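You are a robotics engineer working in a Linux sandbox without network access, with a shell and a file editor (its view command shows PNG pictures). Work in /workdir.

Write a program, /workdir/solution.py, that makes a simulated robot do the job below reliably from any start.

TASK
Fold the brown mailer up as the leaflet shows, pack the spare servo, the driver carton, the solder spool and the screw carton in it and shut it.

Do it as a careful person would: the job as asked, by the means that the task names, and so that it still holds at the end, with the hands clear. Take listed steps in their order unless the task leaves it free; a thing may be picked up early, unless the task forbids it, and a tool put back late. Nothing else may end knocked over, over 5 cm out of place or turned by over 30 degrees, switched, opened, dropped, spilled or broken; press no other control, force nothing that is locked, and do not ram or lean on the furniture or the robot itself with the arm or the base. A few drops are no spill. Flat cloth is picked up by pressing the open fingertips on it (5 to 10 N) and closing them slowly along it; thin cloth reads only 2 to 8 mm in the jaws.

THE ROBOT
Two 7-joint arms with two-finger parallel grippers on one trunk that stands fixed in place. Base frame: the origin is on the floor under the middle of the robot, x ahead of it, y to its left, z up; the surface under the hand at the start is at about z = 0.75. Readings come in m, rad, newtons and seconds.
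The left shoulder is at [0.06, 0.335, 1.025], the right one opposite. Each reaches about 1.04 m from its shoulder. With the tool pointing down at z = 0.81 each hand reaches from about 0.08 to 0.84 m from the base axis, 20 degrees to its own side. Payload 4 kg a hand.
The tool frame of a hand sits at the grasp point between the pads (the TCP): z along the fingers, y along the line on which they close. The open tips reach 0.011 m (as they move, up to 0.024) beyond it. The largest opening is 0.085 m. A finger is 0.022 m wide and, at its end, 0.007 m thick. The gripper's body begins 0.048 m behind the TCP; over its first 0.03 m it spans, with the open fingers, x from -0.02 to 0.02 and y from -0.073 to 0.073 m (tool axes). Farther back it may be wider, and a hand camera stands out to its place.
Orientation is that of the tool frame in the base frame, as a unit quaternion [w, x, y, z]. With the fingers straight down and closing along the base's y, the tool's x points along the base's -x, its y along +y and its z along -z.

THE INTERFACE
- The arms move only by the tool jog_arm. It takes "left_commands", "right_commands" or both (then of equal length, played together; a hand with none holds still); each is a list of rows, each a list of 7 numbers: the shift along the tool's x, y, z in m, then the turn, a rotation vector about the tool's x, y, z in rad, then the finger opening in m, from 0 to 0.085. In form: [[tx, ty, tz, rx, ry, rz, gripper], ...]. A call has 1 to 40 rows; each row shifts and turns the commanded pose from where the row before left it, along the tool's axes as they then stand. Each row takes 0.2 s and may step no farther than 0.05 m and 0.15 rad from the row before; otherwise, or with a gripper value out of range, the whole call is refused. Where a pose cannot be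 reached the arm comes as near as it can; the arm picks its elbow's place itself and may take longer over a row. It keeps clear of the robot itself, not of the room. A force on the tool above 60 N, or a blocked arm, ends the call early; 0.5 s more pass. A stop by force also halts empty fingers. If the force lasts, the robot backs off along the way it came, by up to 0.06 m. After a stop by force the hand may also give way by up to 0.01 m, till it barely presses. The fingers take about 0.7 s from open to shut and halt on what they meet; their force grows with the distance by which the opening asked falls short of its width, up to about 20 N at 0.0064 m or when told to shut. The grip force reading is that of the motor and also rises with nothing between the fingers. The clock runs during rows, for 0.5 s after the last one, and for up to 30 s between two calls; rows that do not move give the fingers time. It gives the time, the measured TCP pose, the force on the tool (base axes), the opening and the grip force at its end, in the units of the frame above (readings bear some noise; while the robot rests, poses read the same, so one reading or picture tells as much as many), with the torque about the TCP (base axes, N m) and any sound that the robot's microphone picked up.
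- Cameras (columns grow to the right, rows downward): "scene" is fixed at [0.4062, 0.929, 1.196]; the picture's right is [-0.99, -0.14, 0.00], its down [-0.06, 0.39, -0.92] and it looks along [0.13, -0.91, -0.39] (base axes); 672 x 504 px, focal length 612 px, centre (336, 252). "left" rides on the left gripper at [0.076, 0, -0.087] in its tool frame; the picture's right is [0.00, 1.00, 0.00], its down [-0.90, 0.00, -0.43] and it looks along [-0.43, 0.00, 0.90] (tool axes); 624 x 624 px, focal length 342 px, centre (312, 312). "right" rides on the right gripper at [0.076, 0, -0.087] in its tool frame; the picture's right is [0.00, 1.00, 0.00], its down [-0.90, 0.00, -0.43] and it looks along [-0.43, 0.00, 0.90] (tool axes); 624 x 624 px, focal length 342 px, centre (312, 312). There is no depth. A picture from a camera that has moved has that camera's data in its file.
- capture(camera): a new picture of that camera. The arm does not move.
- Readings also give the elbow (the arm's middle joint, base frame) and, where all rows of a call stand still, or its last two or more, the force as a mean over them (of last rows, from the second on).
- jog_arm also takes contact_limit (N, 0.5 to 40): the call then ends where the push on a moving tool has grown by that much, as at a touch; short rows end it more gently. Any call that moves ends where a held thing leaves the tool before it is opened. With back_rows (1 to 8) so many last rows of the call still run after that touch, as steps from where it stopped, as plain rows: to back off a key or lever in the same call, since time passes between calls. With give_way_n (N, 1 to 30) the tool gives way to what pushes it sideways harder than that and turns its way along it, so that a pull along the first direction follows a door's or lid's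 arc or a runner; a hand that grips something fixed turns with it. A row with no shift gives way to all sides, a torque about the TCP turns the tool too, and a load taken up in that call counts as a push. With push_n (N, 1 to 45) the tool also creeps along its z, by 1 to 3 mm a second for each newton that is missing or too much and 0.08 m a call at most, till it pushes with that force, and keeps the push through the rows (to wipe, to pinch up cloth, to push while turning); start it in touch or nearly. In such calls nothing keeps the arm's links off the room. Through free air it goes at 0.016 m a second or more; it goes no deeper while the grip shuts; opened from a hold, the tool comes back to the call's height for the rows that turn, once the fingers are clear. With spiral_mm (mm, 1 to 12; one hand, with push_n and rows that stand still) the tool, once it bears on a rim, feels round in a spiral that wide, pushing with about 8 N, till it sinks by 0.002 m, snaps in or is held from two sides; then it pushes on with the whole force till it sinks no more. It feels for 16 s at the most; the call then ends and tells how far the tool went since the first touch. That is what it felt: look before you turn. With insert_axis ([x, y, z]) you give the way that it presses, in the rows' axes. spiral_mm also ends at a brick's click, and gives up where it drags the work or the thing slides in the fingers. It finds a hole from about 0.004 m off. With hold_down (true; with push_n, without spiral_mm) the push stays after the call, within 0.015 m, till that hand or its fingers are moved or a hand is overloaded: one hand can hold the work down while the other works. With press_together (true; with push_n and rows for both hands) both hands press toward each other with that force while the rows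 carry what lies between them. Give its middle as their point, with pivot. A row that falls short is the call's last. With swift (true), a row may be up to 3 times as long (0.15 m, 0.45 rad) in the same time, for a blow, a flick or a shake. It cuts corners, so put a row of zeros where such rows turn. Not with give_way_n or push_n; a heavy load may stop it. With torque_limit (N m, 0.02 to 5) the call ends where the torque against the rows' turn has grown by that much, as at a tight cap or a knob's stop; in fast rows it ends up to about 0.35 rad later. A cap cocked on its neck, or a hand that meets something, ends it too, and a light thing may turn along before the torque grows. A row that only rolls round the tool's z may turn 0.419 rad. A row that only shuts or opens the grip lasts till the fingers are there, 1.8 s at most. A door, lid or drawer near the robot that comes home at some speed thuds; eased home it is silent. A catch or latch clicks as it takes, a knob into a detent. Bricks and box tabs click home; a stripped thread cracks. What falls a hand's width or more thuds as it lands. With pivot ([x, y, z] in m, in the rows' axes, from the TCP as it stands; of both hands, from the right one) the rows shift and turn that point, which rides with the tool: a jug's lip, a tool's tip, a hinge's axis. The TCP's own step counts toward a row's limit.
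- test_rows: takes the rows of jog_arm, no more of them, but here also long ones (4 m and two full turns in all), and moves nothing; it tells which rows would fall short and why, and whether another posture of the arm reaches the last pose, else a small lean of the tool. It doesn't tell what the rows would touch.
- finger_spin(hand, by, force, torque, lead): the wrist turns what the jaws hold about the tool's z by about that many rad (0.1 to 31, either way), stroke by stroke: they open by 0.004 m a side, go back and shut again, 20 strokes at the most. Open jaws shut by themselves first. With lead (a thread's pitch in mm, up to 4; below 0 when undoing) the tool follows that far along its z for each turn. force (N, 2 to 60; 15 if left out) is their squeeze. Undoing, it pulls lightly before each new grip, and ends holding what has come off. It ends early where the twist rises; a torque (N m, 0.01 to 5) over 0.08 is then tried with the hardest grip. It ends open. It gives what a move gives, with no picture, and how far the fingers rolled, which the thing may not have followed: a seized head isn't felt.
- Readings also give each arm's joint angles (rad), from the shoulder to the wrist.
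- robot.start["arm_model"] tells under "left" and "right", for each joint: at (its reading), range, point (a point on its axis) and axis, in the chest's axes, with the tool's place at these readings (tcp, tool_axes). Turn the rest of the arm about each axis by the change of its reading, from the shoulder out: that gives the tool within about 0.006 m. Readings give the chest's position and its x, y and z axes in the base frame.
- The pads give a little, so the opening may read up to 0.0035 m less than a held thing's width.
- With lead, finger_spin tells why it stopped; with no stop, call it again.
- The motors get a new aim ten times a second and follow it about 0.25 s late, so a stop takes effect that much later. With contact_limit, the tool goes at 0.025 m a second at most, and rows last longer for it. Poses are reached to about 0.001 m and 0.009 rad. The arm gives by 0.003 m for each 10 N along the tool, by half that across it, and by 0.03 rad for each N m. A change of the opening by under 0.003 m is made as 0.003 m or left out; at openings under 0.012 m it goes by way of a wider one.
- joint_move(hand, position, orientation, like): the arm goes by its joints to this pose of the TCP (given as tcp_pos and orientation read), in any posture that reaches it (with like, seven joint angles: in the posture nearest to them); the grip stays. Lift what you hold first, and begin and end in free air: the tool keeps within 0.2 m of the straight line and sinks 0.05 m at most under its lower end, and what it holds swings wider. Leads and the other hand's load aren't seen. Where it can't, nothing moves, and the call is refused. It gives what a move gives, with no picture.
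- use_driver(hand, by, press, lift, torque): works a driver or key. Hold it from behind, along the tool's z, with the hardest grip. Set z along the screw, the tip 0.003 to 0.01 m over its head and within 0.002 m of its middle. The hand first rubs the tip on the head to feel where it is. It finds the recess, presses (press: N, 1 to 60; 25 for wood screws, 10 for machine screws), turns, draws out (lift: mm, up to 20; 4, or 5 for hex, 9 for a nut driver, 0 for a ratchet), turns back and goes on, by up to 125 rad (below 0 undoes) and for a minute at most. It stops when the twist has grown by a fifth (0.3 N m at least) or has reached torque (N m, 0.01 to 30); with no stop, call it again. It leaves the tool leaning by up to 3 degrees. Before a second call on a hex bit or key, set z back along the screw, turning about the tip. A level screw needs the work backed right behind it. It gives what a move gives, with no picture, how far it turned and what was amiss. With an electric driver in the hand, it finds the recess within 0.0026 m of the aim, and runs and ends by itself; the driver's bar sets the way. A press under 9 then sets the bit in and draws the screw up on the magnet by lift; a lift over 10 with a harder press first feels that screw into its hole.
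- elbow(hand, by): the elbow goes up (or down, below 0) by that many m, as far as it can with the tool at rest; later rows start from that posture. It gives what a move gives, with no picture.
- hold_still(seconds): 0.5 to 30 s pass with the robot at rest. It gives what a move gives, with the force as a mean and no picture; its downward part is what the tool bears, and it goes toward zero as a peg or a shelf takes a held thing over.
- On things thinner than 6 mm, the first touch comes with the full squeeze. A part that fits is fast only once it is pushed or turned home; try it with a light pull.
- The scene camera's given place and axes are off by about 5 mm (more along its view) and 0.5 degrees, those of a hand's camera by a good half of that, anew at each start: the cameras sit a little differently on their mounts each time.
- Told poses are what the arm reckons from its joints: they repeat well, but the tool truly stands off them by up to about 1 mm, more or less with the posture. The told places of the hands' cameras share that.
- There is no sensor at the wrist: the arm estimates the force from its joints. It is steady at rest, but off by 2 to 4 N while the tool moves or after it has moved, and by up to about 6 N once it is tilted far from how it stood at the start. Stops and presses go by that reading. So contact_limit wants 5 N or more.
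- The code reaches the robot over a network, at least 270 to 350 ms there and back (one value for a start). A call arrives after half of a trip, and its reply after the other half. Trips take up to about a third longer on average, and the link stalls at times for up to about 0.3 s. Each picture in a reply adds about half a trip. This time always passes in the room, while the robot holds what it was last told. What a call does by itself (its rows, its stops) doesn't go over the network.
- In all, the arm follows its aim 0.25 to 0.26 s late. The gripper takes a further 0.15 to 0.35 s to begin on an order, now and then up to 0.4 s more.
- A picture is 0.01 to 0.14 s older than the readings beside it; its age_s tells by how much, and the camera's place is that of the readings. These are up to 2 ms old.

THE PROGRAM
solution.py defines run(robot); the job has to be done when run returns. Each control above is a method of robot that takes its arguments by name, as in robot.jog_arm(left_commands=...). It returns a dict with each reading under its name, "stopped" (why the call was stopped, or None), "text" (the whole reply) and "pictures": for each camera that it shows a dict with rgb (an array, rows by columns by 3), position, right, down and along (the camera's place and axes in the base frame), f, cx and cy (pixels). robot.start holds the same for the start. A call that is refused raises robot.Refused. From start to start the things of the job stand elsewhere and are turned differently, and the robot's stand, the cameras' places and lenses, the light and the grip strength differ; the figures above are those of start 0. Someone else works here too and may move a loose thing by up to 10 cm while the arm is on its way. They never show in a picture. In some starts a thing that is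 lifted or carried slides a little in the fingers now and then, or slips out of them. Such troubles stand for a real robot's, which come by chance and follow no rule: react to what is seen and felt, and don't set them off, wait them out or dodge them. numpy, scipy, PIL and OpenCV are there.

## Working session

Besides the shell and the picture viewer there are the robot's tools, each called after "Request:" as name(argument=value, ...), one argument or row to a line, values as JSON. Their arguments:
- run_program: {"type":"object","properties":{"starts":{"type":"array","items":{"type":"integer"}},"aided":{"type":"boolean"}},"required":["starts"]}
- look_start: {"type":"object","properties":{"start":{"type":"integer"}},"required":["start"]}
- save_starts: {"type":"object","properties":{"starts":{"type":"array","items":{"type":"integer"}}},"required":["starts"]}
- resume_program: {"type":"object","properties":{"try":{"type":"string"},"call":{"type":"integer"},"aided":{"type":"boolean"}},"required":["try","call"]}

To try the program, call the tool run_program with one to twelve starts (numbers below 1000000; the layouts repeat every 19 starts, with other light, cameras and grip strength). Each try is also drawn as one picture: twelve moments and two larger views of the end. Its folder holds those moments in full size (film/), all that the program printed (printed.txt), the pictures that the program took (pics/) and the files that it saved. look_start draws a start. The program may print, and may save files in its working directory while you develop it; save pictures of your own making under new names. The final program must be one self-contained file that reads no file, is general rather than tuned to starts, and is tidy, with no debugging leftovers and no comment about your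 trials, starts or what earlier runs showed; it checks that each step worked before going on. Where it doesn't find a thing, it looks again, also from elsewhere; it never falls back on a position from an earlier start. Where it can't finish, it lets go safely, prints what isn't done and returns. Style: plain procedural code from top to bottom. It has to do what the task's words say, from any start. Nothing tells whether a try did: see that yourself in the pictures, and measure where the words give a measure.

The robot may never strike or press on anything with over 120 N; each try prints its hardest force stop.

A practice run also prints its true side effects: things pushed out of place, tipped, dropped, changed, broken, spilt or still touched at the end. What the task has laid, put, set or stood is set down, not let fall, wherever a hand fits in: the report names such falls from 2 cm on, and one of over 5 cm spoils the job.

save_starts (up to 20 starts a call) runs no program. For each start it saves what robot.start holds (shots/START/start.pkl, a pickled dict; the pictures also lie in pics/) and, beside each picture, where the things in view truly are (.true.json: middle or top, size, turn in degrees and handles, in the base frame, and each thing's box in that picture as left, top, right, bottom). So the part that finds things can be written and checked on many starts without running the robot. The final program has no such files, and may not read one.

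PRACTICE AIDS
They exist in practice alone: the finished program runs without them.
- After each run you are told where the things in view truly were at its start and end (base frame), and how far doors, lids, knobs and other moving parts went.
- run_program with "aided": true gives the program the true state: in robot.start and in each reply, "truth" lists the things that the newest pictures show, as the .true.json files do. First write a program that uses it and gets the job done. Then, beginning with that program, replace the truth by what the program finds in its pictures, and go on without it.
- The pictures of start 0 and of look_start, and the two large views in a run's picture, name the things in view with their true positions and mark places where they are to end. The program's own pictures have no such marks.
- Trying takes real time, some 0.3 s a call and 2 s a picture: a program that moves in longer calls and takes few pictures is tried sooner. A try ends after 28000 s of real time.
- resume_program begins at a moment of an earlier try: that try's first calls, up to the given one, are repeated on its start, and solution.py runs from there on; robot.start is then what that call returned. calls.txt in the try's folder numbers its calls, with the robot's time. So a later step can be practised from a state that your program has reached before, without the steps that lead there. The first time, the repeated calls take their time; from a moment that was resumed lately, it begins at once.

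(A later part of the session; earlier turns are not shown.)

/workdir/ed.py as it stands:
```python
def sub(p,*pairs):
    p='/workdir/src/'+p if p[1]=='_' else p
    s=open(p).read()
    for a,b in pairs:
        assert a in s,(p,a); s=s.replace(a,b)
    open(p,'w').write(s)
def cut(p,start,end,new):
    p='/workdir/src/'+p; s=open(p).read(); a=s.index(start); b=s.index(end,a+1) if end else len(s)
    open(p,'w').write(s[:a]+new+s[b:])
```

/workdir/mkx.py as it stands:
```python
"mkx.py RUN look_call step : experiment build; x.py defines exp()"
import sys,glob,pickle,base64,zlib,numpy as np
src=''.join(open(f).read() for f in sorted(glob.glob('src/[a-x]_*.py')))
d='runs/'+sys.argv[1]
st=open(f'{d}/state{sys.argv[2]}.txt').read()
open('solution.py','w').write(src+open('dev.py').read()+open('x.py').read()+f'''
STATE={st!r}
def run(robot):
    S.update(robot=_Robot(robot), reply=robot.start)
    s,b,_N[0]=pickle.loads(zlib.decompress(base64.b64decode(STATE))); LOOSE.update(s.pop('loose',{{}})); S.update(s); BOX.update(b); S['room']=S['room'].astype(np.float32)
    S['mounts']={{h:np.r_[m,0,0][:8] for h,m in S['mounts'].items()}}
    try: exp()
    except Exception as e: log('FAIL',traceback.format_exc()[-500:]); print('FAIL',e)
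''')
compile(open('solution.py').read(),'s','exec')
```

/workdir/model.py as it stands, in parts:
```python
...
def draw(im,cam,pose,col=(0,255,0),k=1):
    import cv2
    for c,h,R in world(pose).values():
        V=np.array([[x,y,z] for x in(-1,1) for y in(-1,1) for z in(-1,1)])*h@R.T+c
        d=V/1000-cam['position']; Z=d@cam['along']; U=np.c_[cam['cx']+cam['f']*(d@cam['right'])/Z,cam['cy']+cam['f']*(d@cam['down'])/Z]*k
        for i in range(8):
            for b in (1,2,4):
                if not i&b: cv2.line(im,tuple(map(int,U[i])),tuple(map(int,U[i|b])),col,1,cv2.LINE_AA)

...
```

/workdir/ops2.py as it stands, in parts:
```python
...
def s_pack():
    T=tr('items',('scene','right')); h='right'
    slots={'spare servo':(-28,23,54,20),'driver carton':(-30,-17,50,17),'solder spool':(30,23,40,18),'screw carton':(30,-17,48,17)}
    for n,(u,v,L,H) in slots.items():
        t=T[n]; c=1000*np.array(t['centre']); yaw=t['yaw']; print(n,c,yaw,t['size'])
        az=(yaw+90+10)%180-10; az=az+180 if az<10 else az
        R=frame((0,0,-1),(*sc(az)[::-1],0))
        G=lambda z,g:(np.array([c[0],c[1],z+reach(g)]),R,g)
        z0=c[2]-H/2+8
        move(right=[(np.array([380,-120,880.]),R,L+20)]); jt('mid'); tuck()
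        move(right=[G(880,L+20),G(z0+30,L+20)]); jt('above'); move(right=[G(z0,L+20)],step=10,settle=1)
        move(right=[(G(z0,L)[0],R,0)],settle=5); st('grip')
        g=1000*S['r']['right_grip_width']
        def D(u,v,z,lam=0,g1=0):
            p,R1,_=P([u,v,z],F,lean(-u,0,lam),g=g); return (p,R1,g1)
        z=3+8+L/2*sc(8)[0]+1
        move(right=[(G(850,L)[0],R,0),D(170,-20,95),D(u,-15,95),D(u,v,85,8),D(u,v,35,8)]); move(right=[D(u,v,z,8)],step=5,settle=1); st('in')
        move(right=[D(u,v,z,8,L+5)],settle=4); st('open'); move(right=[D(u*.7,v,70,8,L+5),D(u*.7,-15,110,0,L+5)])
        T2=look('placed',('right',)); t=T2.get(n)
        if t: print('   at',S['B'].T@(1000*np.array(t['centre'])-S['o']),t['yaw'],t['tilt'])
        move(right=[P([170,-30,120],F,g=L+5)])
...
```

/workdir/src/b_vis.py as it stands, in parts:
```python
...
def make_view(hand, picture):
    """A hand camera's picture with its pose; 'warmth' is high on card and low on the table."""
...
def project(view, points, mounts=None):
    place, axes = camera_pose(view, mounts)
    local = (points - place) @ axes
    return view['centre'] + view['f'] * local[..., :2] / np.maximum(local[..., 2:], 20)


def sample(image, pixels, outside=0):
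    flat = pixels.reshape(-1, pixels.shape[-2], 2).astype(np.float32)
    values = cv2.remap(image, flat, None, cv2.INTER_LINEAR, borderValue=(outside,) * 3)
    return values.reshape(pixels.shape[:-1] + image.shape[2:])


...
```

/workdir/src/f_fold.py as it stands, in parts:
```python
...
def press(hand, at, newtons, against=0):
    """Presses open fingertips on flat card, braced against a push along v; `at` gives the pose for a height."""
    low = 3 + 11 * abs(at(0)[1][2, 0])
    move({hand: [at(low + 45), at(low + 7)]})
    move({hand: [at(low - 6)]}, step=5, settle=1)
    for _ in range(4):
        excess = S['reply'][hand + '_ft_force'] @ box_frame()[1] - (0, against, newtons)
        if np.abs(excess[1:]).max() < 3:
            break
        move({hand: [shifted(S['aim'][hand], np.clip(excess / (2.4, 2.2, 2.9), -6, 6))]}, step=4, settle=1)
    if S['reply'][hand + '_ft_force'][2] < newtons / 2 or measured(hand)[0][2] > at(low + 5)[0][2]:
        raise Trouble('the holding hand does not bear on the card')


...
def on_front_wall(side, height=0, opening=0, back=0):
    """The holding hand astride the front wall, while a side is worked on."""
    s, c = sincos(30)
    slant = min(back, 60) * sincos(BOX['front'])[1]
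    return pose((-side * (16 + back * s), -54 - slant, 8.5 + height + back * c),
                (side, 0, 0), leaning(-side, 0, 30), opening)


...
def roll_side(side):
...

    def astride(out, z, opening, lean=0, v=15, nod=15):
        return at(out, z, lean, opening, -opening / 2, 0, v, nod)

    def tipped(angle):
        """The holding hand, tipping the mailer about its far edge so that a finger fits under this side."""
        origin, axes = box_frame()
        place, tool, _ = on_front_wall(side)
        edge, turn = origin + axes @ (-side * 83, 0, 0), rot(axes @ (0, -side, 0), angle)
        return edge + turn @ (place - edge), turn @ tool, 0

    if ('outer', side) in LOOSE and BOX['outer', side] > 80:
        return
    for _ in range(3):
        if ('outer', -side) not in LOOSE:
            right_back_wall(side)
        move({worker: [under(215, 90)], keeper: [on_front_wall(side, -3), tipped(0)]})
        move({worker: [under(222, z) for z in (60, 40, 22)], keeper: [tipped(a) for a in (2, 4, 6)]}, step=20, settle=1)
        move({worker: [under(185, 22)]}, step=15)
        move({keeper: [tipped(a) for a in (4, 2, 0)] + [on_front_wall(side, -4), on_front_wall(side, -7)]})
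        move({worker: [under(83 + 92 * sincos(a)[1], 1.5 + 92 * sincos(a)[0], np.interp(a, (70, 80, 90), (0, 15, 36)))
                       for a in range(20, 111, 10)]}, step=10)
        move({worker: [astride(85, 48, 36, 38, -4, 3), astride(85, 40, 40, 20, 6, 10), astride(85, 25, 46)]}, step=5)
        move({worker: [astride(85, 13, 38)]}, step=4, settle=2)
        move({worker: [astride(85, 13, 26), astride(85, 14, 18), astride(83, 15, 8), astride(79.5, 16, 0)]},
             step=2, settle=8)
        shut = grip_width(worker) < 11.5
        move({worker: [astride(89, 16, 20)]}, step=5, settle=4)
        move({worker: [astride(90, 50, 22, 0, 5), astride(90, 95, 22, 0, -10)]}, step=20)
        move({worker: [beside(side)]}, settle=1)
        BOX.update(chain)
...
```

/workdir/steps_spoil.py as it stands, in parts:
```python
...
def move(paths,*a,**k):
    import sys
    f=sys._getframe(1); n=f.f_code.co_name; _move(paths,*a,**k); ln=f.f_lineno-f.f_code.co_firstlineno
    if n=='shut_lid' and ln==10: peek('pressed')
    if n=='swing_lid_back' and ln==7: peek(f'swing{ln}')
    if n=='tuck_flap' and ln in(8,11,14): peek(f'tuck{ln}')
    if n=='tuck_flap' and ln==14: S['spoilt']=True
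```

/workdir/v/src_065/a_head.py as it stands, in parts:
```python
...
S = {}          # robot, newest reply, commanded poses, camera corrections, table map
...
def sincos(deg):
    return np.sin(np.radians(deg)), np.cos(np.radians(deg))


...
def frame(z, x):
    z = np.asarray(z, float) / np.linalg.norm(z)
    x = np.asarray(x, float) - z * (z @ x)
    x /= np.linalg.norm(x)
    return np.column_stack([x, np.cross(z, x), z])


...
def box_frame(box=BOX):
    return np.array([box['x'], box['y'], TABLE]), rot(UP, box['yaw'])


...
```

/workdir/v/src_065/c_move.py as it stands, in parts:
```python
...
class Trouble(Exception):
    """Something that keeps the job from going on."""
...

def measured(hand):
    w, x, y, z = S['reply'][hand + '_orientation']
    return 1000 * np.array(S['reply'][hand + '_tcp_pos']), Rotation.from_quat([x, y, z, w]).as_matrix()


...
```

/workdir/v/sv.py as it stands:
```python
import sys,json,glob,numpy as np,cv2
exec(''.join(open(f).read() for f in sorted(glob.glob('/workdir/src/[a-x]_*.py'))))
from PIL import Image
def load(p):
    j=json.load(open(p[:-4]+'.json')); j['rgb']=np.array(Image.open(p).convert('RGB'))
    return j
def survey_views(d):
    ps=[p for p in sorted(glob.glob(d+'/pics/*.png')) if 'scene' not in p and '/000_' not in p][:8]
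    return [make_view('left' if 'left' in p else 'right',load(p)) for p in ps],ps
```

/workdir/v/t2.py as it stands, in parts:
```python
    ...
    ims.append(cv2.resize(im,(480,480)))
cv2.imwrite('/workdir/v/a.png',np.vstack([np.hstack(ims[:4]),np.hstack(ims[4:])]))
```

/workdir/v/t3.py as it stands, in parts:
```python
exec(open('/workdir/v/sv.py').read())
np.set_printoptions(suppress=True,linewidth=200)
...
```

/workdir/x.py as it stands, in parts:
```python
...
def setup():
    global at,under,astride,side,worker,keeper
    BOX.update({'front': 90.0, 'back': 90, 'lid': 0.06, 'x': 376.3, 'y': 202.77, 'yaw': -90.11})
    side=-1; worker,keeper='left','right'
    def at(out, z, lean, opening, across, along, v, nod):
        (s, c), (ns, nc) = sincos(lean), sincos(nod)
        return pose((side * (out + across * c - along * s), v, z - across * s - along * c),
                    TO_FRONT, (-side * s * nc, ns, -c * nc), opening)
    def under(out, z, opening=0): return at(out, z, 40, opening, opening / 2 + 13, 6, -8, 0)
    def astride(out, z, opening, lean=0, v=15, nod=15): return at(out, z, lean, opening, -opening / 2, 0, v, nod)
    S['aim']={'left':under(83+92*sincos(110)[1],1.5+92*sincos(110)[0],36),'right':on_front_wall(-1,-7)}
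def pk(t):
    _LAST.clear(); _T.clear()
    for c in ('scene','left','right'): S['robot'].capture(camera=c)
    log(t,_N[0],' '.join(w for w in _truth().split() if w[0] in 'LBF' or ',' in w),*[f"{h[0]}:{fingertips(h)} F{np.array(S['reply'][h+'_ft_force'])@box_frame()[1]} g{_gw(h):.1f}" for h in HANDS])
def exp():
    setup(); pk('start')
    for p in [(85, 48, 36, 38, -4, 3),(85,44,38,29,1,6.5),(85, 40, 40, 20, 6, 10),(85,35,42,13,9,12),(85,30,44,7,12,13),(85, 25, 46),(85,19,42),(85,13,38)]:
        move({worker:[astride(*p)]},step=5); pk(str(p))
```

Request:
resume_program(
  try="069_start5",
  call=163,
  aided=true,
)

```text
start 5: the program ran to its end; ended at 466 s after 35 calls; force stops 0; side effects: spares box is still touched; spares box front is still touched; spares box left inner is still touched; picture: runs/070_start5/film.png
truly, at the start (base frame, m): brown mailer middle [0.39, 0.251, 0.751], turned -92.0 degrees; spare servo middle [0.503, -0.059, 0.766], turned -87.0 degrees; brown mailer inside top [0.394, 0.251, 0.753], turned -92.0 degrees; driver carton middle [0.507, -0.143, 0.764], turned -87.0 degrees; solder spool middle [0.413, -0.064, 0.765], turned -87.0 degrees; screw carton middle [0.417, -0.148, 0.764], turned -87.0 degrees; brown mailer left lid wing middle [0.558, 0.339, 0.751], turned to 0.0 degrees (shut 90.0, open 0.0); brown mailer left back ear middle [0.475, 0.352, 0.751], turned to 0.0 degrees (shut 90.0, open 0.0); brown mailer lid middle [0.554, 0.246, 0.751], turned to -0.0 degrees (shut 90.0, open 0.0); brown mailer back wall middle [0.473, 0.248, 0.751], turned to -0.0 degrees (shut 90.0, open 0.0); brown mailer tuck flap middle [0.632, 0.244, 0.751], turned to -0.0 degrees (shut 90.0, open 0.0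); brown mailer left outer wall middle [0.393, 0.363, 0.751], turned to -0.0 degrees (shut 90.0, open 0.0); brown mailer left wall top middle [0.394, 0.396, 0.751], turned to 0.0 degrees (shut 90.0, open 0.0); picking board middle [0.46, -0.103, 0.753], turned -87.0 degrees; brown mailer left inner wall middle [0.395, 0.427, 0.751], turned to 0.0 degrees (shut 90.0, open 0.0); brown mailer right lid wing middle [0.553, 0.153, 0.751], turned to 0.0 degrees (shut 90.0, open 0.0)
truly, at the end (base frame, m): brown mailer middle [0.378, 0.201, 0.751], turned -91.0 degrees; brown mailer inside top [0.382, 0.201, 0.753], turned -91.0 degrees; solder spool middle [0.413, -0.064, 0.765], turned -87.0 degrees; brown mailer left inner wall middle [0.379, 0.265, 0.8], turned to 114.6 degrees (shut 90.0, open 0.0); brown mailer left outer wall middle [0.379, 0.287, 0.781], turned to 84.8 degrees (shut 90.0, open 0.0); brown mailer front wall middle [0.324, 0.202, 0.78], turned to 89.6 degrees (shut 90.0, open 0.0); brown mailer left wall top middle [0.379, 0.289, 0.813], turned to 14.3 degrees (shut 90.0, open 0.0); brown mailer left front ear middle [0.349, 0.282, 0.779], turned to 89.1 degrees (shut 90.0, open 0.0); brown mailer right front ear middle [0.347, 0.121, 0.779], turned to 87.6 degrees (shut 90.0, open 0.0); brown mailer back wall middle [0.432, 0.201, 0.781], turned to 90.3 degrees (shut 90.0, open 0.0); brown mailer left lid wing middle [0.431, 0.294, 0.863], turned to 1.3 degrees (shut 90.0, open 0.0); brown mailer right back ear middle [0.408, 0.119, 0.779], turned to 84.4 degrees (shut 90.0, open 0.0); brown mailer right outer wall middle [0.377, 0.089, 0.752], turned to 0.5 degrees (shut 90.0, open 0.0); brown mailer lid middle [0.431, 0.201, 0.862], turned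 to 1.2 degrees (shut 90.0, open 0.0); brown mailer right lid wing middle [0.43, 0.108, 0.863], turned to 0.0 degrees (shut 90.0, open 0.0); brown mailer right inner wall middle [0.376, 0.025, 0.752], turned to 0.5 degrees (shut 90.0, open 0.0)
truly, parts that move: brown mailer left lid wing turns from 90 (shut) to 0 (open) degrees: 0 at the start, 0 to 9 on the way, 1.3 at the end; brown mailer left back ear turns from 90 (shut) to 0 (open) degrees: 0 at the start, -54.5 to 148.7 on the way, 89.2 at the end; brown mailer lid turns from 90 (shut) to 0 (open) degrees: -0 at the start, -2.8 to 6.9 on the way, 1.2 at the end; brown mailer back wall turns from 90 (shut) to 0 (open) degrees: -0 at the start, -0.1 to 155 on the way, 90.3 at the end; brown mailer tuck flap turns from 90 (shut) to 0 (open) degrees: -0 at the start, -32.7 to 103.6 on the way, 5.5 at the end; brown mailer left outer wall turns from 90 (shut) to 0 (open) degrees: -0 at the start, -1.2 to 90.5 on the way, 84.8 at the end; brown mailer left wall top turns from 90 (shut) to 0 (open) degrees: 0 at the start, 0 to 15.4 on the way, 14.3 at the end; brown mailer left inner wall turns from 90 (shut) to 0 (open) degrees: 0 at the start, 0 to 117.3 on the way, 114.6 at the end
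```

```bash
cd /workdir; cat runs/070*/log.txt | cut -c1-260; ls runs/070*/pics | grep png | tr '\n' ' '
```

```text
start 150 -1.8,-0.7,-0.1 BW=90 FW=90 LBE=89 LFE=89 LIW=74 LOW=83 LWT=6 l:[-71.1  -7.4  66. ] F[-2.9  1.1  2.8] g39.1 r:[ 16.9 -53.7   7.9] F[ 8.6  0.7 14.8] g3.1
(85, 48, 36, 38, -4, 3) 154 -1.8,-1.7,-0.1 BW=90 FW=90 LBE=89 LFE=89 LIW=80 LOW=85 LWT=6 l:[-70.2  -5.   62.7] F[-0.9 -1.7  4.7] g40.1 r:[ 16.4 -53.4   7.9] F[ 7.   1.6 13.4] g3.1
(85, 44, 38, 29, 1, 6.5) 158 -1.8,-1.7,0.9 BW=90 FW=90 LFE=89 LIW=91 LOW=89 LWT=7 l:[-66.9  -0.1  56.8] F[-2.5 -2.2  5.4] g42.8 r:[ 15.7 -52.9   8. ] F[ 5.2  1.7 13.3] g3.1
(85, 40, 40, 20, 6, 10) 162 -1.8,-1.7,0.9 BW=90 FW=90 LFE=90 LIW=101 LOW=90 LWT=12 l:[-66.    4.2  50. ] F[-3.2 -0.1  5. ] g47.6 r:[ 15.6 -52.8   8. ] F[ 5.4  1.4 12.9] g3.1
(85, 35, 42, 13, 9, 12) 166 -1.8,-1.7,0.9 BW=90 FW=90 LFE=90 LIW=111 LOW=90 LWT=14 l:[-65.    8.2  42.6] F[-1.9  0.7  5.1] g50.0 r:[ 15.4 -52.8   8.1] F[ 5.4  1.5 13.3] g3.1
(85, 30, 44, 7, 12, 13) 170 -1.8,-1.7,0.9 BW=90 FW=90 LFE=90 LIW=117 LOW=90 LWT=15 l:[-63.7  10.8  36.4] F[-3.6  0.6  6.3] g54.4 r:[ 15.4 -52.7   8.1] F[ 5.2  1.5 13.1] g3.1
(85, 25, 46) 174 -1.8,-1.7,0.9 BW=90 FW=90 LFE=90 LIW=117 LOW=90 LWT=13 l:[-61.   13.1  31.4] F[-0.4  0.3  6.7] g64.9 r:[ 15.3 -52.7   8.1] F[ 4.9  1.5 12.9] g3.1
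(85, 19, 42) 178 -1.8,-1.7,0.9 BW=90 FW=90 LFE=89 LIW=115 LOW=87 LWT=12 l:[-62.3  14.   28.1] F[-0.2  2.3  5.6] g72.1 r:[ 15.1 -52.7   8.1] F[ 4.1  2.2 12.1] g3.1
(85, 13, 38) 182 -1.8,-1.7,0.9 BW=90 FW=90 LFE=89 LIW=115 LOW=85 LWT=14 l:[-64.3  13.6  27.3] F[-0.3  2.4 18.6] g72.1 r:[ 15.1 -52.8   8.1] F[ 4.4  1.7 12.7] g3.1
201_scene.png 202_left.png 203_right.png 205_scene.png 206_left.png 207_right.png 209_scene.png 210_left.png 211_right.png 213_scene.png 214_left.png 215_right.png 217_scene.png 218_left.png 219_right.png 221_scene.png 222_left.png 223_right.png 225_scene.png 226_left.png 227_right.png 229_scene.png 230_left.png 231_right.png 233_scene.png 234_left.png 235_right.png 
```

```bash
cd /workdir && sed -n 1,30p model.py | cut -c1-220; cat > v/t7.py <<'E'
exec(open('/workdir/v/sv.py').read())
p=sorted(glob.glob('/workdir/runs/069_start5/pics/*_left.png'))
import pickle
f=open('/workdir/runs/069_start5/looks.pkl','rb')
while True:
    r=pickle.load(f)
    if r[0]==155: break
pl=r[5][0][1]
q=[x for x in p if np.linalg.norm(1000*np.array(json.load(open(x[:-4]+'.json'))['position'])-pl)<0.05][0]; print(q)
v=make_view('left',load(q)); S['mounts']={h:np.r_[m,0,0] for h,m in r[3].items()}
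# own fingers, in the plane x=+11 of the tool
A=v['axes']; right,down,along=A.T
ty=right; tz=-0.43*down+0.903*along; tx=-0.903*down-0.43*along
tcp=v['place']-76*tx+87*tz
ys=np.arange(-70,70,0.125); zs=np.arange(30,-50,-0.125)
out=[]
for x in (11,):
    G=tcp+x*tx+ys[None,:,None]*ty+zs[:,None,None]*tz
    im=np.uint8(np.clip(sample(v['rgb'],project(v,G))*2.0,0,255))[...,::-1].copy()
    for h in range(0,71,10):
        r_=int((30-(24-h))*8); cv2.line(im,(0,r_),(1120,r_),(0,0,255),1); cv2.putText(im,str(h),(3,r_-2),0,0.5,(0,0,255))
    for y in range(-60,61,10): cv2.line(im,((y+70)*8,0),((y+70)*8,640),(255,0,0),1); cv2.putText(im,str(y),((y+70)*8+2,12),0,0.5,(255,0,0))
    out.append(im)
cv2.imwrite('/workdir/v/a.png',np.vstack(out))
E
python3 v/t7.py
```

```text
import numpy as np
from scipy.spatial import cKDTree
def box(c,h,R=np.eye(3)): return (np.array(c,float),np.array(h,float),R)
def link(a,b,t,w):
    a=np.array([0,*a]);b=np.array([0,*b]);d=b-a;L=np.linalg.norm(d);d/=L
    return box((a+b)/2,[w,t,L/2+t*0.6],np.column_stack([[1,0,0],np.cross(d,[1,0,0]),d]))
def hand(g):
    "boxes in the tool frame (mm)"
    B={}; T=138.4
    y=g/2-5.5; z=np.sqrt(57.5**2-y*y); a=np.arctan2(37,44)-np.arctan2(y,z)
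    for s in (1,-1):
        j=np.array([13.2+y,60.9+z-T]); m=lambda p:(s*p[0],p[1])
        B[f'pad{s}']=box([0,s*(g/2+3.5),j[1]+25.7],[11,3.5,18.75])
        B[f'back{s}']=box([0,s*(g/2+10),j[1]+19],[10,3,19.5])
        B[f'spring{s}']=link(m((13.2,60.9-T)),m(j),6,19)
        o=j+[18,-6.5]; c=np.array([30.6+31.5*np.cos(a)+3.76*np.sin(a),54.9+31.5*np.sin(a)-3.76*np.cos(a)-T])
        B[f'foll{s}']=link(m(j),m(o),6.5,13)
        B[f'coupler{s}']=link(m(o),m(c),6.5,13.5)
        B[f'driver{s}']=link(m((30.6,54.9-T)),m(c),6.5,8)
    B['palm']=box([0,0,57-T],[21,40,17])
    for k in range(3):
        t=np.radians(30*k); R=np.array([[np.cos(t),-np.sin(t),0],[np.sin(t),np.cos(t),0],[0,0,1]])
        B[f'body{k}']=box([0,0,-65-T],[38,10,105],R); R=R@np.array([[0,-1,0],[1,0,0],[0,0,1]]); B[f'body{k+3}']=box([0,0,-65-T],[38,10,105],R)
    B['block']=box([-45,0,-102],[12,18,19])
    t=np.radians(-25.5); B['cam']=box([76+5,0,-87-11],[14,18,13],np.array([[np.cos(t),0,np.sin(t)],[0,1,0],[-np.sin(t),0,np.cos(t)]]))
    B['mount']=box([56,0,-150],[22,46,14]); B['bracket']=box([58,0,-122],[22,10,14])
    return B
def world(pose):
    p,R,g=pose; return {k:(p+R@c,h,R@r) for k,(c,h,r) in hand(g).items()}
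def surf(b,step=3):
/workdir/runs/069_start5/pics/189_left.png
```

View /workdir/v/a.png

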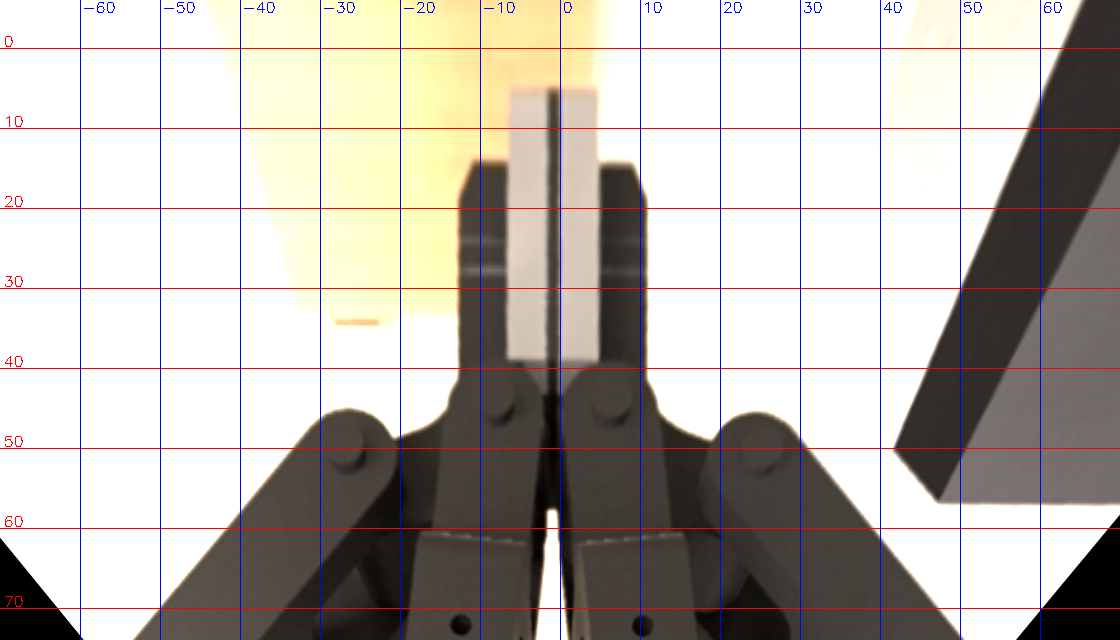

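```bash
cd /workdir && python3 - <<'E'
s=open('x.py').read()
s=s[:s.index('def exp')].replace("under(83+92*sincos(110)[1],1.5+92*sincos(110)[0],36)","under(185,22)").replace("('scene','left','right')","('scene','right')")
s+='''def exp():
    setup(); pk('start')
    for a in (20,30,40,50,60,70,80,90,100):
        R=92
        move({worker:[under(83 + R * sincos(a)[1], 1.5 + R * sincos(a)[0], np.interp(a, (70, 80, 90), (0, 15, 36)))]},step=10); pk(str(a))
'''
open('x.py','w').write(s)
E
python3 mkx.py 069_start5 6
```

```text
(no output)
```

Request:
resume_program(
  try="069_start5",
  call=162,
  aided=true,
)

```text
start 5: the program ran to its end; ended at 455 s after 29 calls; force stops 0; side effects: spares box is still touched; spares box front is still touched; spares box left inner is still touched; picture: runs/071_start5/film.png
truly, at the start (base frame, m): brown mailer middle [0.39, 0.251, 0.751], turned -92.0 degrees; spare servo middle [0.503, -0.059, 0.766], turned -87.0 degrees; brown mailer inside top [0.394, 0.251, 0.753], turned -92.0 degrees; driver carton middle [0.507, -0.143, 0.764], turned -87.0 degrees; solder spool middle [0.413, -0.064, 0.765], turned -87.0 degrees; screw carton middle [0.417, -0.148, 0.764], turned -87.0 degrees; brown mailer left lid wing middle [0.558, 0.339, 0.751], turned to 0.0 degrees (shut 90.0, open 0.0); brown mailer left back ear middle [0.475, 0.352, 0.751], turned to 0.0 degrees (shut 90.0, open 0.0); brown mailer lid middle [0.554, 0.246, 0.751], turned to -0.0 degrees (shut 90.0, open 0.0); brown mailer back wall middle [0.473, 0.248, 0.751], turned to -0.0 degrees (shut 90.0, open 0.0); brown mailer tuck flap middle [0.632, 0.244, 0.751], turned to -0.0 degrees (shut 90.0, open 0.0); brown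 mailer left outer wall middle [0.393, 0.363, 0.751], turned to -0.0 degrees (shut 90.0, open 0.0); brown mailer left wall top middle [0.394, 0.396, 0.751], turned to 0.0 degrees (shut 90.0, open 0.0); picking board middle [0.46, -0.103, 0.753], turned -87.0 degrees; brown mailer left inner wall middle [0.395, 0.427, 0.751], turned to 0.0 degrees (shut 90.0, open 0.0); brown mailer right lid wing middle [0.553, 0.153, 0.751], turned to 0.0 degrees (shut 90.0, open 0.0)
truly, at the end (base frame, m): brown mailer middle [0.378, 0.202, 0.751], turned -90.0 degrees; brown mailer inside top [0.382, 0.202, 0.753], turned -90.0 degrees; brown mailer front wall middle [0.323, 0.202, 0.78], turned to 89.7 degrees (shut 90.0, open 0.0); brown mailer left inner wall middle [0.378, 0.309, 0.802], turned to 110.8 degrees (shut 90.0, open 0.0); brown mailer left wall top middle [0.378, 0.334, 0.789], turned to 10.6 degrees (shut 90.0, open 0.0); brown mailer right front ear middle [0.347, 0.121, 0.779], turned to 87.6 degrees (shut 90.0, open 0.0); brown mailer left front ear middle [0.347, 0.282, 0.779], turned to 88.3 degrees (shut 90.0, open 0.0); brown mailer left lid wing middle [0.43, 0.295, 0.863], turned to 1.3 degrees (shut 90.0, open 0.0); brown mailer left outer wall middle [0.378, 0.308, 0.769], turned to 37.2 degrees (shut 90.0, open 0.0); brown mailer left back ear middle [0.408, 0.284, 0.779], turned to 85.5 degrees (shut 90.0, open 0.0); brown mailer right back ear middle [0.408, 0.12, 0.779], turned to 84.4 degrees (shut 90.0, open 0.0); brown mailer right outer wall middle [0.378, 0.089, 0.752], turned to 0.6 degrees (shut 90.0, open 0.0); brown mailer back wall middle [0.431, 0.202, 0.781], turned to 90.3 degrees (shut 90.0, open 0.0); brown mailer lid middle [0.43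, 0.202, 0.862], turned to 1.2 degrees (shut 90.0, open 0.0); brown mailer right wall top middle [0.377, 0.057, 0.752], turned to -0.6 degrees (shut 90.0, open 0.0); brown mailer right lid wing middle [0.43, 0.109, 0.863], turned to 0.0 degrees (shut 90.0, open 0.0)
truly, parts that move: brown mailer left lid wing turns from 90 (shut) to 0 (open) degrees: 0 at the start, 0 to 9 on the way, 1.3 at the end; brown mailer left back ear turns from 90 (shut) to 0 (open) degrees: 0 at the start, -54.5 to 148.7 on the way, 85.5 at the end; brown mailer lid turns from 90 (shut) to 0 (open) degrees: -0 at the start, -2.8 to 6.9 on the way, 1.2 at the end; brown mailer back wall turns from 90 (shut) to 0 (open) degrees: -0 at the start, -0.1 to 155 on the way, 90.3 at the end; brown mailer tuck flap turns from 90 (shut) to 0 (open) degrees: -0 at the start, -32.7 to 103.6 on the way, 5.6 at the end; brown mailer left outer wall turns from 90 (shut) to 0 (open) degrees: -0 at the start, -1.2 to 40.7 on the way, 37.2 at the end; brown mailer left wall top turns from 90 (shut) to 0 (open) degrees: 0 at the start, 0 to 11.1 on the way, 10.6 at the end; brown mailer left inner wall turns from 90 (shut) to 0 (open) degrees: 0 at the start, 0 to 110.8 on the way, 110.8 at the end
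```

```bash
cd /workdir; cat runs/071*/log.txt | cut -c1-260
```

```text
start 149 -7.8,0.3,-0.1 BW=92 FW=90 LBE=85 LFE=88 LIW=11 LWT=10 l:[-196.8   -6.3   11.1] F[-11.3   3.    3.4] g0.0 r:[ 22.3 -55.2   8.2] F[18.6 -2.  19.4] g3.1
20 152 -7.8,0.3,-0.1 BW=92 FW=90 LBE=85 LFE=88 LIW=41 l:[-186.1   -6.3   27.5] F[-23.1  -0.8  15.9] g0.0 r:[ 22.1 -55.1   8.1] F[18.  -1.5 19. ] g3.1
30 155 -7.8,0.3,-0.1 BW=92 FW=90 LBE=85 LFE=88 LIW=58 LWT=3 l:[-172.3   -6.2   39.3] F[-9.6  1.4  8.5] g0.0 r:[ 22.1 -55.1   8.1] F[17.8 -1.7 19. ] g3.1
40 158 -2.8,-0.7,-0.1 BW=91 FW=90 LBE=85 LFE=88 LIW=68 LWT=11 l:[-159.3   -8.2   49.2] F[-2.4  1.8  0. ] g0.0 r:[ 17.3 -53.9   8.1] F[ 9.1  1.1 15.9] g2.7
50 161 -1.8,-0.7,-0.1 BW=91 FW=90 LBE=85 LFE=88 LIW=70 LOW=11 LWT=11 l:[-149.2   -7.7   60.1] F[-1.9  1.2 -1.2] g0.0 r:[ 16.5 -53.8   8.1] F[ 8.2  1.7 15.4] g2.7
60 164 -1.8,-0.7,-0.1 BW=91 FW=90 LBE=85 LFE=88 LIW=74 LOW=19 LWT=11 l:[-135.4   -7.8   69.2] F[-1.   0.9 -1. ] g0.0 r:[ 16.  -53.7   8.1] F[ 7.7  1.5 15.2] g2.7
70 167 -1.8,-0.7,-0.1 BW=91 FW=90 LBE=85 LFE=88 LIW=77 LOW=28 LWT=11 l:[-120.4   -7.8   75.8] F[-2.1 -0.  -1.9] g0.0 r:[ 15.9 -53.5   8.1] F[ 6.5  2.3 14.4] g2.7
80 170 -0.8,-1.7,-0.1 BW=91 FW=90 LBE=86 LFE=88 LIW=83 LOW=35 LWT=10 l:[-111.1   -8.2   75.2] F[-3.4  0.2 -0.2] g15.0 r:[ 15.7 -53.5   8.1] F[ 6.5  2.2 14.2] g2.7
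90 173 -0.8,-1.7,-0.1 BW=90 FW=90 LBE=86 LFE=88 LIW=90 LOW=38 LWT=10 l:[-103.4   -7.9   69.8] F[-2.1  0.5 -1.2] g35.7 r:[ 15.6 -53.4   8.1] F[ 6.4  2.2 13.8] g2.7
100 176 -0.8,-1.7,-0.1 BW=90 FW=90 LBE=86 LFE=88 LIW=111 LOW=38 LWT=11 l:[-87.5  -8.1  69.2] F[-3.5  0.5  1.3] g36.0 r:[ 15.4 -53.3   8.1] F[ 5.8  2.6 13.7] g2.7
```

```bash
cd /workdir && cat > e.py <<'E'
from ed import *
cut('f_fold.py',"        move({worker: [under(222, z) for z in (60, 40, 22)]","        move({worker: [astride(85, 48, 36, 38",
'''        move({worker: [under(222, z) for z in (60, 40, 21)], keeper: [tipped(a) for a in (3, 6, 8)]}, step=20, settle=1)
        free = felt(worker)
        move({worker: [under(189, 21)]}, step=15, settle=1)
        if side * (felt(worker) - free)[0] > 7:
            raise Trouble('the finger did not get under a side wall')
        move({keeper: [tipped(a) for a in (5, 2, 0)] + [on_front_wall(side, -4), on_front_wall(side, -7)]})
        move({worker: [sweeping(a) for a in range(20, 111, 10)]}, step=10)
''')
sub('f_fold.py',('''    def astride(out, z''','''    def sweeping(angle):
        (s, c), radius = sincos(angle), np.interp(angle, (40, 70), (99, 92))
        return under(83 + radius * c, 1.5 + radius * s, np.interp(angle, (70, 80, 90), (0, 15, 36)))

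    def astride(out, z'''),
("S['reply'][hand + '_ft_force'] @ box_frame()[1] - (0","felt(hand) - (0"),
("if S['reply'][hand + '_ft_force'][2] < newtons / 2","if felt(hand)[2] < newtons / 2"))
sub('c_move.py',('''def measured(hand):''','''def felt(hand):
    """The force on a hand, in the mailer's frame."""
    return S['reply'][hand + '_ft_force'] @ box_frame()[1]


def measured(hand):'''))
E
python3 e.py; grep -n "ft_force" src/*.py; cat src/h_shut.py; for s in 22 19 24; do grep -A40 "^#13" runs/069_start$s/log.txt | grep -E "peek|press|look|TROUBLE" | cut -c1-210; done
```

```text
src/c_move.py:47:    return S['reply'][hand + '_ft_force'] @ box_frame()[1]
src/c_move.py:100:    if swung > 25 and elbow[1] < 65 and np.linalg.norm(S['reply']['right_ft_force']) < 7:


# ---------------------------------------------------------------- shutting
# Points are (v, z). The left hand's back finger guides the lid while its front finger folds the flap.

LID_CREASE = np.array([55, 59.5])
# Lid, flap and radius, such that the back finger keeps its place on the lid and does not drag the mailer.
TUCKING = [(47, 116, 39), (53, 116, 38), (58, 116, 35), (62, 115, 32), (66, 112, 29), (70, 107, 26.5), (73, 104, 24.5)]
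# Lid, opening and lean, once the flap is well inside.
PRESSING = [(74, 60, 12), (76, 80, 7), (81, 85, 3), (88, 85, 0), (95, 85, 0)]


def along_and_out(angle):
    """For a panel tipped forward from upright: the way along it, and the way out of its outer face."""
    s, c = sincos(angle)
    return np.array([-s, c]), np.array([c, s])


def back_finger_at(point, opening, lean):
    return pose((-20, *(point - opening / 2 * along_and_out(lean)[1])), (1, 0, 0), leaning(0, -1, lean), opening)


def behind_crease(lid, lean, overlap):
    """The back finger reaches down behind the crease between lid and flap."""
    up, out = along_and_out(lean)
    return back_finger_at(LID_CREASE + (2, 0) + 105 * along_and_out(lid)[0] + 1.5 * out - overlap * up, 85, lean)


def on_lid(lid, distance, opening, lean):
    along, out = along_and_out(lid)
    return back_finger_at(LID_CREASE + distance * along + 1.5 * out, opening, lean)


def folding_flap(lid, flap, radius):
    """One fingertip on the lid and the other on the flap, a radius from its crease."""
    lean = min(lid - 35, 18)
    (along, out), (flap_along, flap_out) = along_and_out(lid), along_and_out(lid + flap)
    gap = 105 * along - 1.5 * out + radius * flap_along + 1.5 * flap_out
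    distance, opening = np.linalg.solve(np.column_stack([along, -along_and_out(lean)[1]]), gap)
    return on_lid(lid, distance, min(opening, 85), lean)


def on_side_wall(z):
    """The right hand's upper fingertip on the top of the right side wall, clear of the lid and its wing."""
    s, c = sincos(32)
    return pose((83.5 + 42.5 * c, 10, 59 + z - 42.5 * s), TO_FRONT, leaning(1, 0, 32), 85)


def swing_lid_back():
    """Takes a lid that stands forward back by the edge of its flap, for a new try."""
    def at_edge(lid, ahead=0, above=0):
        v, z = LID_CREASE + 105 * along_and_out(lid)[0] + 52 * along_and_out(lid + BOX['flap'])[0]
        return pose((-20, v - 11 - ahead, z - 20 + above), TO_FRONT)

    move({'left': [pose((-170, -90, 200), (1, 0, 0)), at_edge(BOX['lid'], 15, 70), at_edge(BOX['lid'], 15)]})
    move({'left': [at_edge(lid) for lid in np.arange(BOX['lid'], -80, -8)]}, step=10, settle=10)
    move({'left': [at_edge(lid) for lid in (-65, -50, -35, -20)]
          + [at_edge(0, 20), pose((-170, 20, 230), (1, 0, 0)), watching()]}, settle=1)
    BOX['lid'] = -25
    look(hands=['left'])
    if BOX['lid'] > 15:
        raise Trouble('the lid does not come back')


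def tuck_flap():
    """Tips the lid forward and folds its flap in behind the front wall, the right hand holding the mailer down."""
    move({'right': [shifted(on_side_wall(60), (40, 0, 0))]})
    press('right', on_side_wall, 16)
    if BOX['lid'] > 15:
        swing_lid_back()
    tipping = [behind_crease(lid, -10, np.interp(lid, (-40, -10), (10, 15))) for lid in np.arange(BOX['lid'], 22, 10)]
    move({'left': [pose((-170, 40, 250), (1, 0, 0), opening=85), shifted(tipping[0], (0, 20, 70)), shifted(tipping[0], (0, 20, 0))]})
    move({'left': tipping + [on_lid(30, 94, 85, -17), on_lid(40, 97, 85, -24)]}, step=10)
    move({'left': [on_lid(40, 97, 65, -24)] + [on_lid(40, 97, 48, -24)] * 3 + [on_lid(40, 97, 48, -7)]}, step=5)
    move({'left': [folding_flap(40, flap, 43) for flap in (62, 75, 90)]}, step=3, settle=2)
    move({'left': [folding_flap(40, 102, 42), folding_flap(40, 114, 40)]}, step=3, settle=2)
    if grip_width('left') > S['aim']['left'][2] + 8:
        raise Trouble('the tuck flap did not fold')
    move({'left': [folding_flap(*point) for point in TUCKING]}, step=3, settle=2)
    if measured('left')[0][2] > S['aim']['left'][0][2] + 6:
        raise Trouble('the tuck flap stands on the front wall')
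    move({'right': [on_side_wall(10), shifted(on_side_wall(40), (50, 0, 0)), beside(1)]})


def shut_lid():
    """Tucks the flap in, presses the lid home and sees that it stays there."""
    if is_astray() and BOX['lid'] < 0:
        while_held(-1)
    LOOSE.update(lid=(-60, 91), flap=(30, 110))
    stand_by(lambda: {'left': [watching()], 'right': [beside(1)]})
    if BOX['lid'] < 65:
        tuck_flap()
    else:
        move({'left': [shifted(on_lid(76, 64, 80, 7), (0, 0, 70))]})
    move({'left': [on_lid(lid, 64, opening, lean) for lid, opening, lean in PRESSING]}, step=4, settle=2)
    level = fingertips('left')[2] < 61
    move({'left': [raised('left', 160), beside(-1), watching()]}, settle=1)
    BOX.update(lid=91, flap=90)
    look()
    if not level or BOX['lid'] < 83 or BOX['flap'] < 75:
        raise Trouble('the lid is not shut with its flap inside')
 look@331 q0.99 (380,171,-90) BW~89 LID~-38 LOW~88 ROW~89 TF~56 err 1.2,0.6,0.3 | 
  press right [ 1.3 -0.6 13.6] [116.   10.7  36.4]
 peek tuck8 err 1.2,0.6,0.3 | LID=37 l:[-20.2 -44.8 152.4] F[ 1.1  2.1 -0.6] g85.3 r:[116.   10.9  36.4] F[ 0.3 -0.2 12.9] g85.5
 peek tuck11 err 1.2,-0.4,0.3 | TF=113 l:[-20.1  -7.9 107.4] F[-0.2 -4.3  2.5] g47.6 r:[116.   11.2  36.4] F[ 0.   0.1 13.4] g85.5
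 peek tuck14 err 1.2,-0.4,0.3 | LID=71 TF=83 l:[-19.6 -31.8  66.1] F[ 1.5 -2.6  3.4] g69.9 r:[116.1  11.5  36.4] F[-0.2  0.5 13.3] g85.5
 peek pressed err 1.2,2.6,-0.7 | LID=86 TF=44 l:[-19.9 -47.2  60.8] F[-2.7  5.5 13.9] g86.8 r:[169.2 -40.  149.4] F[-1.4  3.2 -0.7] g0.0
 look@353 q0.99 (376,172,-89) BW~91 LID~48 LOW~88 ROW~88 TF~45 err 0.1,0.1,0.5 | BW=91 LID=48 TF=48
TROUBLE 353 <run_path>.Trouble: the lid is not shut with its flap inside
 peek trouble err 0.1,0.1,0.5 |  l:[-195.4  -37.8  129.8] F[ 2.9 -0.2  2.2] g0.0 r:[169.5 -39.9 149.4] F[0.3 2.3 0.5] g0.0
 look@362 q0.78 (376,172,-89) BW~92 LID~46 LOW~88 ROW~88 TF~47 err -0.4,0.1,0.3 | 
 look@366 q0.99 (376,172,-89) BW~91 LID~48 LOW~89 ROW~88 TF~46 err 0.0,0.2,0.3 | 
  press right [ 0.5 -0.5 14.4] [117.7   9.8  36.6]
 peek swing7 err 1.0,-0.9,0.3 | BW=87 LID=-69 TF=33 l:[-19.2 166.5 118.8] F[-0.4 -1.1  1.1] g0.0 r:[117.4  10.6  36.5] F[-0.9  0.1 13.7] g85.5
 look@378 q0.98 (377,173,-89) BW~90 LID~-30 LOW~88 ROW~90 TF~46 err 0.5,0.3,0.4 | BW=89 LID=-31
 peek tuck8 err 0.5,0.3,0.4 | LID=36 TF=48 l:[-19.3 -43.9 152.5] F[ 0.5  2.2 -0.2] g85.3 r:[117.9   9.7  36.5] F[-0.6  1.4 13.3] g85.5
 peek tuck11 err 0.5,0.3,0.4 | TF=113 l:[-19.7  -7.8 107.8] F[ 1.2 -4.4  0.9] g47.6 r:[118.2   9.8  36.5] F[-0.5  1.9 13. ] g85.5
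 peek tuck14 err 0.5,0.3,0.4 | LID=68 TF=106 l:[-19.5 -26.3  73.9] F[1.  1.5 1.9] g46.8 r:[118.2   9.9  36.5] F[-0.6  2.  13. ] g85.5
 peek pressed err 0.5,1.3,0.4 | BW=91 LID=91 TF=88 l:[-19.4 -50.   57.6] F[1.9 0.9 8.2] g84.5 r:[170.4 -41.5 149.1] F[-0.5  1.7 -1.3] g0.0
 look@394 q0.99 (376,172,-88) BW~91 LID~91 LOW~88 ROW~90 TF~90 err 0.7,-0.3,0.6 | 
 look@382 q0.95 (381,172,-89) BW~87 LID~-36 LOW~87 ROW~88 TF~52 err -0.1,0.2,-0.0 | 
  press right [ 0.6  0.3 14.5] [119.3   9.6  36.5]
 peek tuck8 err -0.1,0.2,-0.0 | LID=37 RWT=80 l:[-19.4 -45.2 153. ] F[-0.3  1.6  1.3] g85.1 r:[119.3   9.4  36.4] F[ 1.  -1.2 15.2] g85.6
 peek tuck11 err 0.9,0.2,1.0 | TF=114 l:[-19.6  -8.4 107.1] F[ 1.7 -1.5  3.3] g48.1 r:[118.5   9.4  36.5] F[ 1.1 -1.  13.7] g85.6
 peek tuck14 err 0.9,0.2,1.0 | LID=69 TF=108 l:[-20.4 -26.7  73.9] F[-1.2  0.4  2.7] g44.9 r:[118.5   9.3  36.4] F[ 1.  -1.  13.9] g85.6
 peek pressed err -0.1,2.2,-0.0 | LID=91 TF=88 l:[-19.5 -50.3  57.7] F[-0.2  0.9  9.3] g84.4 r:[168.8 -40.8 149.9] F[ 0.4 -2.6 -0.4] g0.0
 look@406 q0.99 (379,171,-89) BW~91 LID~91 LOW~86 ROW~89 TF~90 err 1.2,-0.2,0.3 | BW=91
 look@348 q0.94 (381,171,-89) BW~88 LID~-35 LOW~89 ROW~88 TF~40 err -0.8,-0.4,0.3 | 
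  press right [ 1.2 -0.  14.5] [119.   10.1  36.4]
 peek tuck8 err -0.8,-0.4,0.3 | LID=36 l:[-19.7 -44.3 152.9] F[2.  2.7 1.4] g85.3 r:[119.1  10.3  36.5] F[ 0.5  0.5 14.3] g85.6
 peek tuck11 err -0.8,-0.4,0.3 | LWT=81 TF=114 l:[-19.6  -7.5 107.5] F[ 1.4 -1.4  3.9] g47.2 r:[119.2  10.5  36.5] F[ 0.6  0.5 14.8] g85.6
 peek tuck14 err -0.8,-0.4,0.3 | LID=68 TF=108 l:[-19.7 -25.8  74.5] F[-0.2  0.9  3.7] g44.8 r:[119.3  10.6  36.5] F[ 0.8  0.6 14.8] g85.6
 peek pressed err -0.7,0.6,0.3 | BW=91 LID=91 TF=88 l:[-19.4 -49.1  57.5] F[1.4 1.2 7.9] g84.0 r:[170.2 -40.4 149.6] F[ 0.4  1.7 -0.5] g0.0
 look@371 q0.96 (379,170,-88) BW~91 LID~91 LOW~88 ROW~89 TF~90 err -0.3,-0.7,0.6 | 
```

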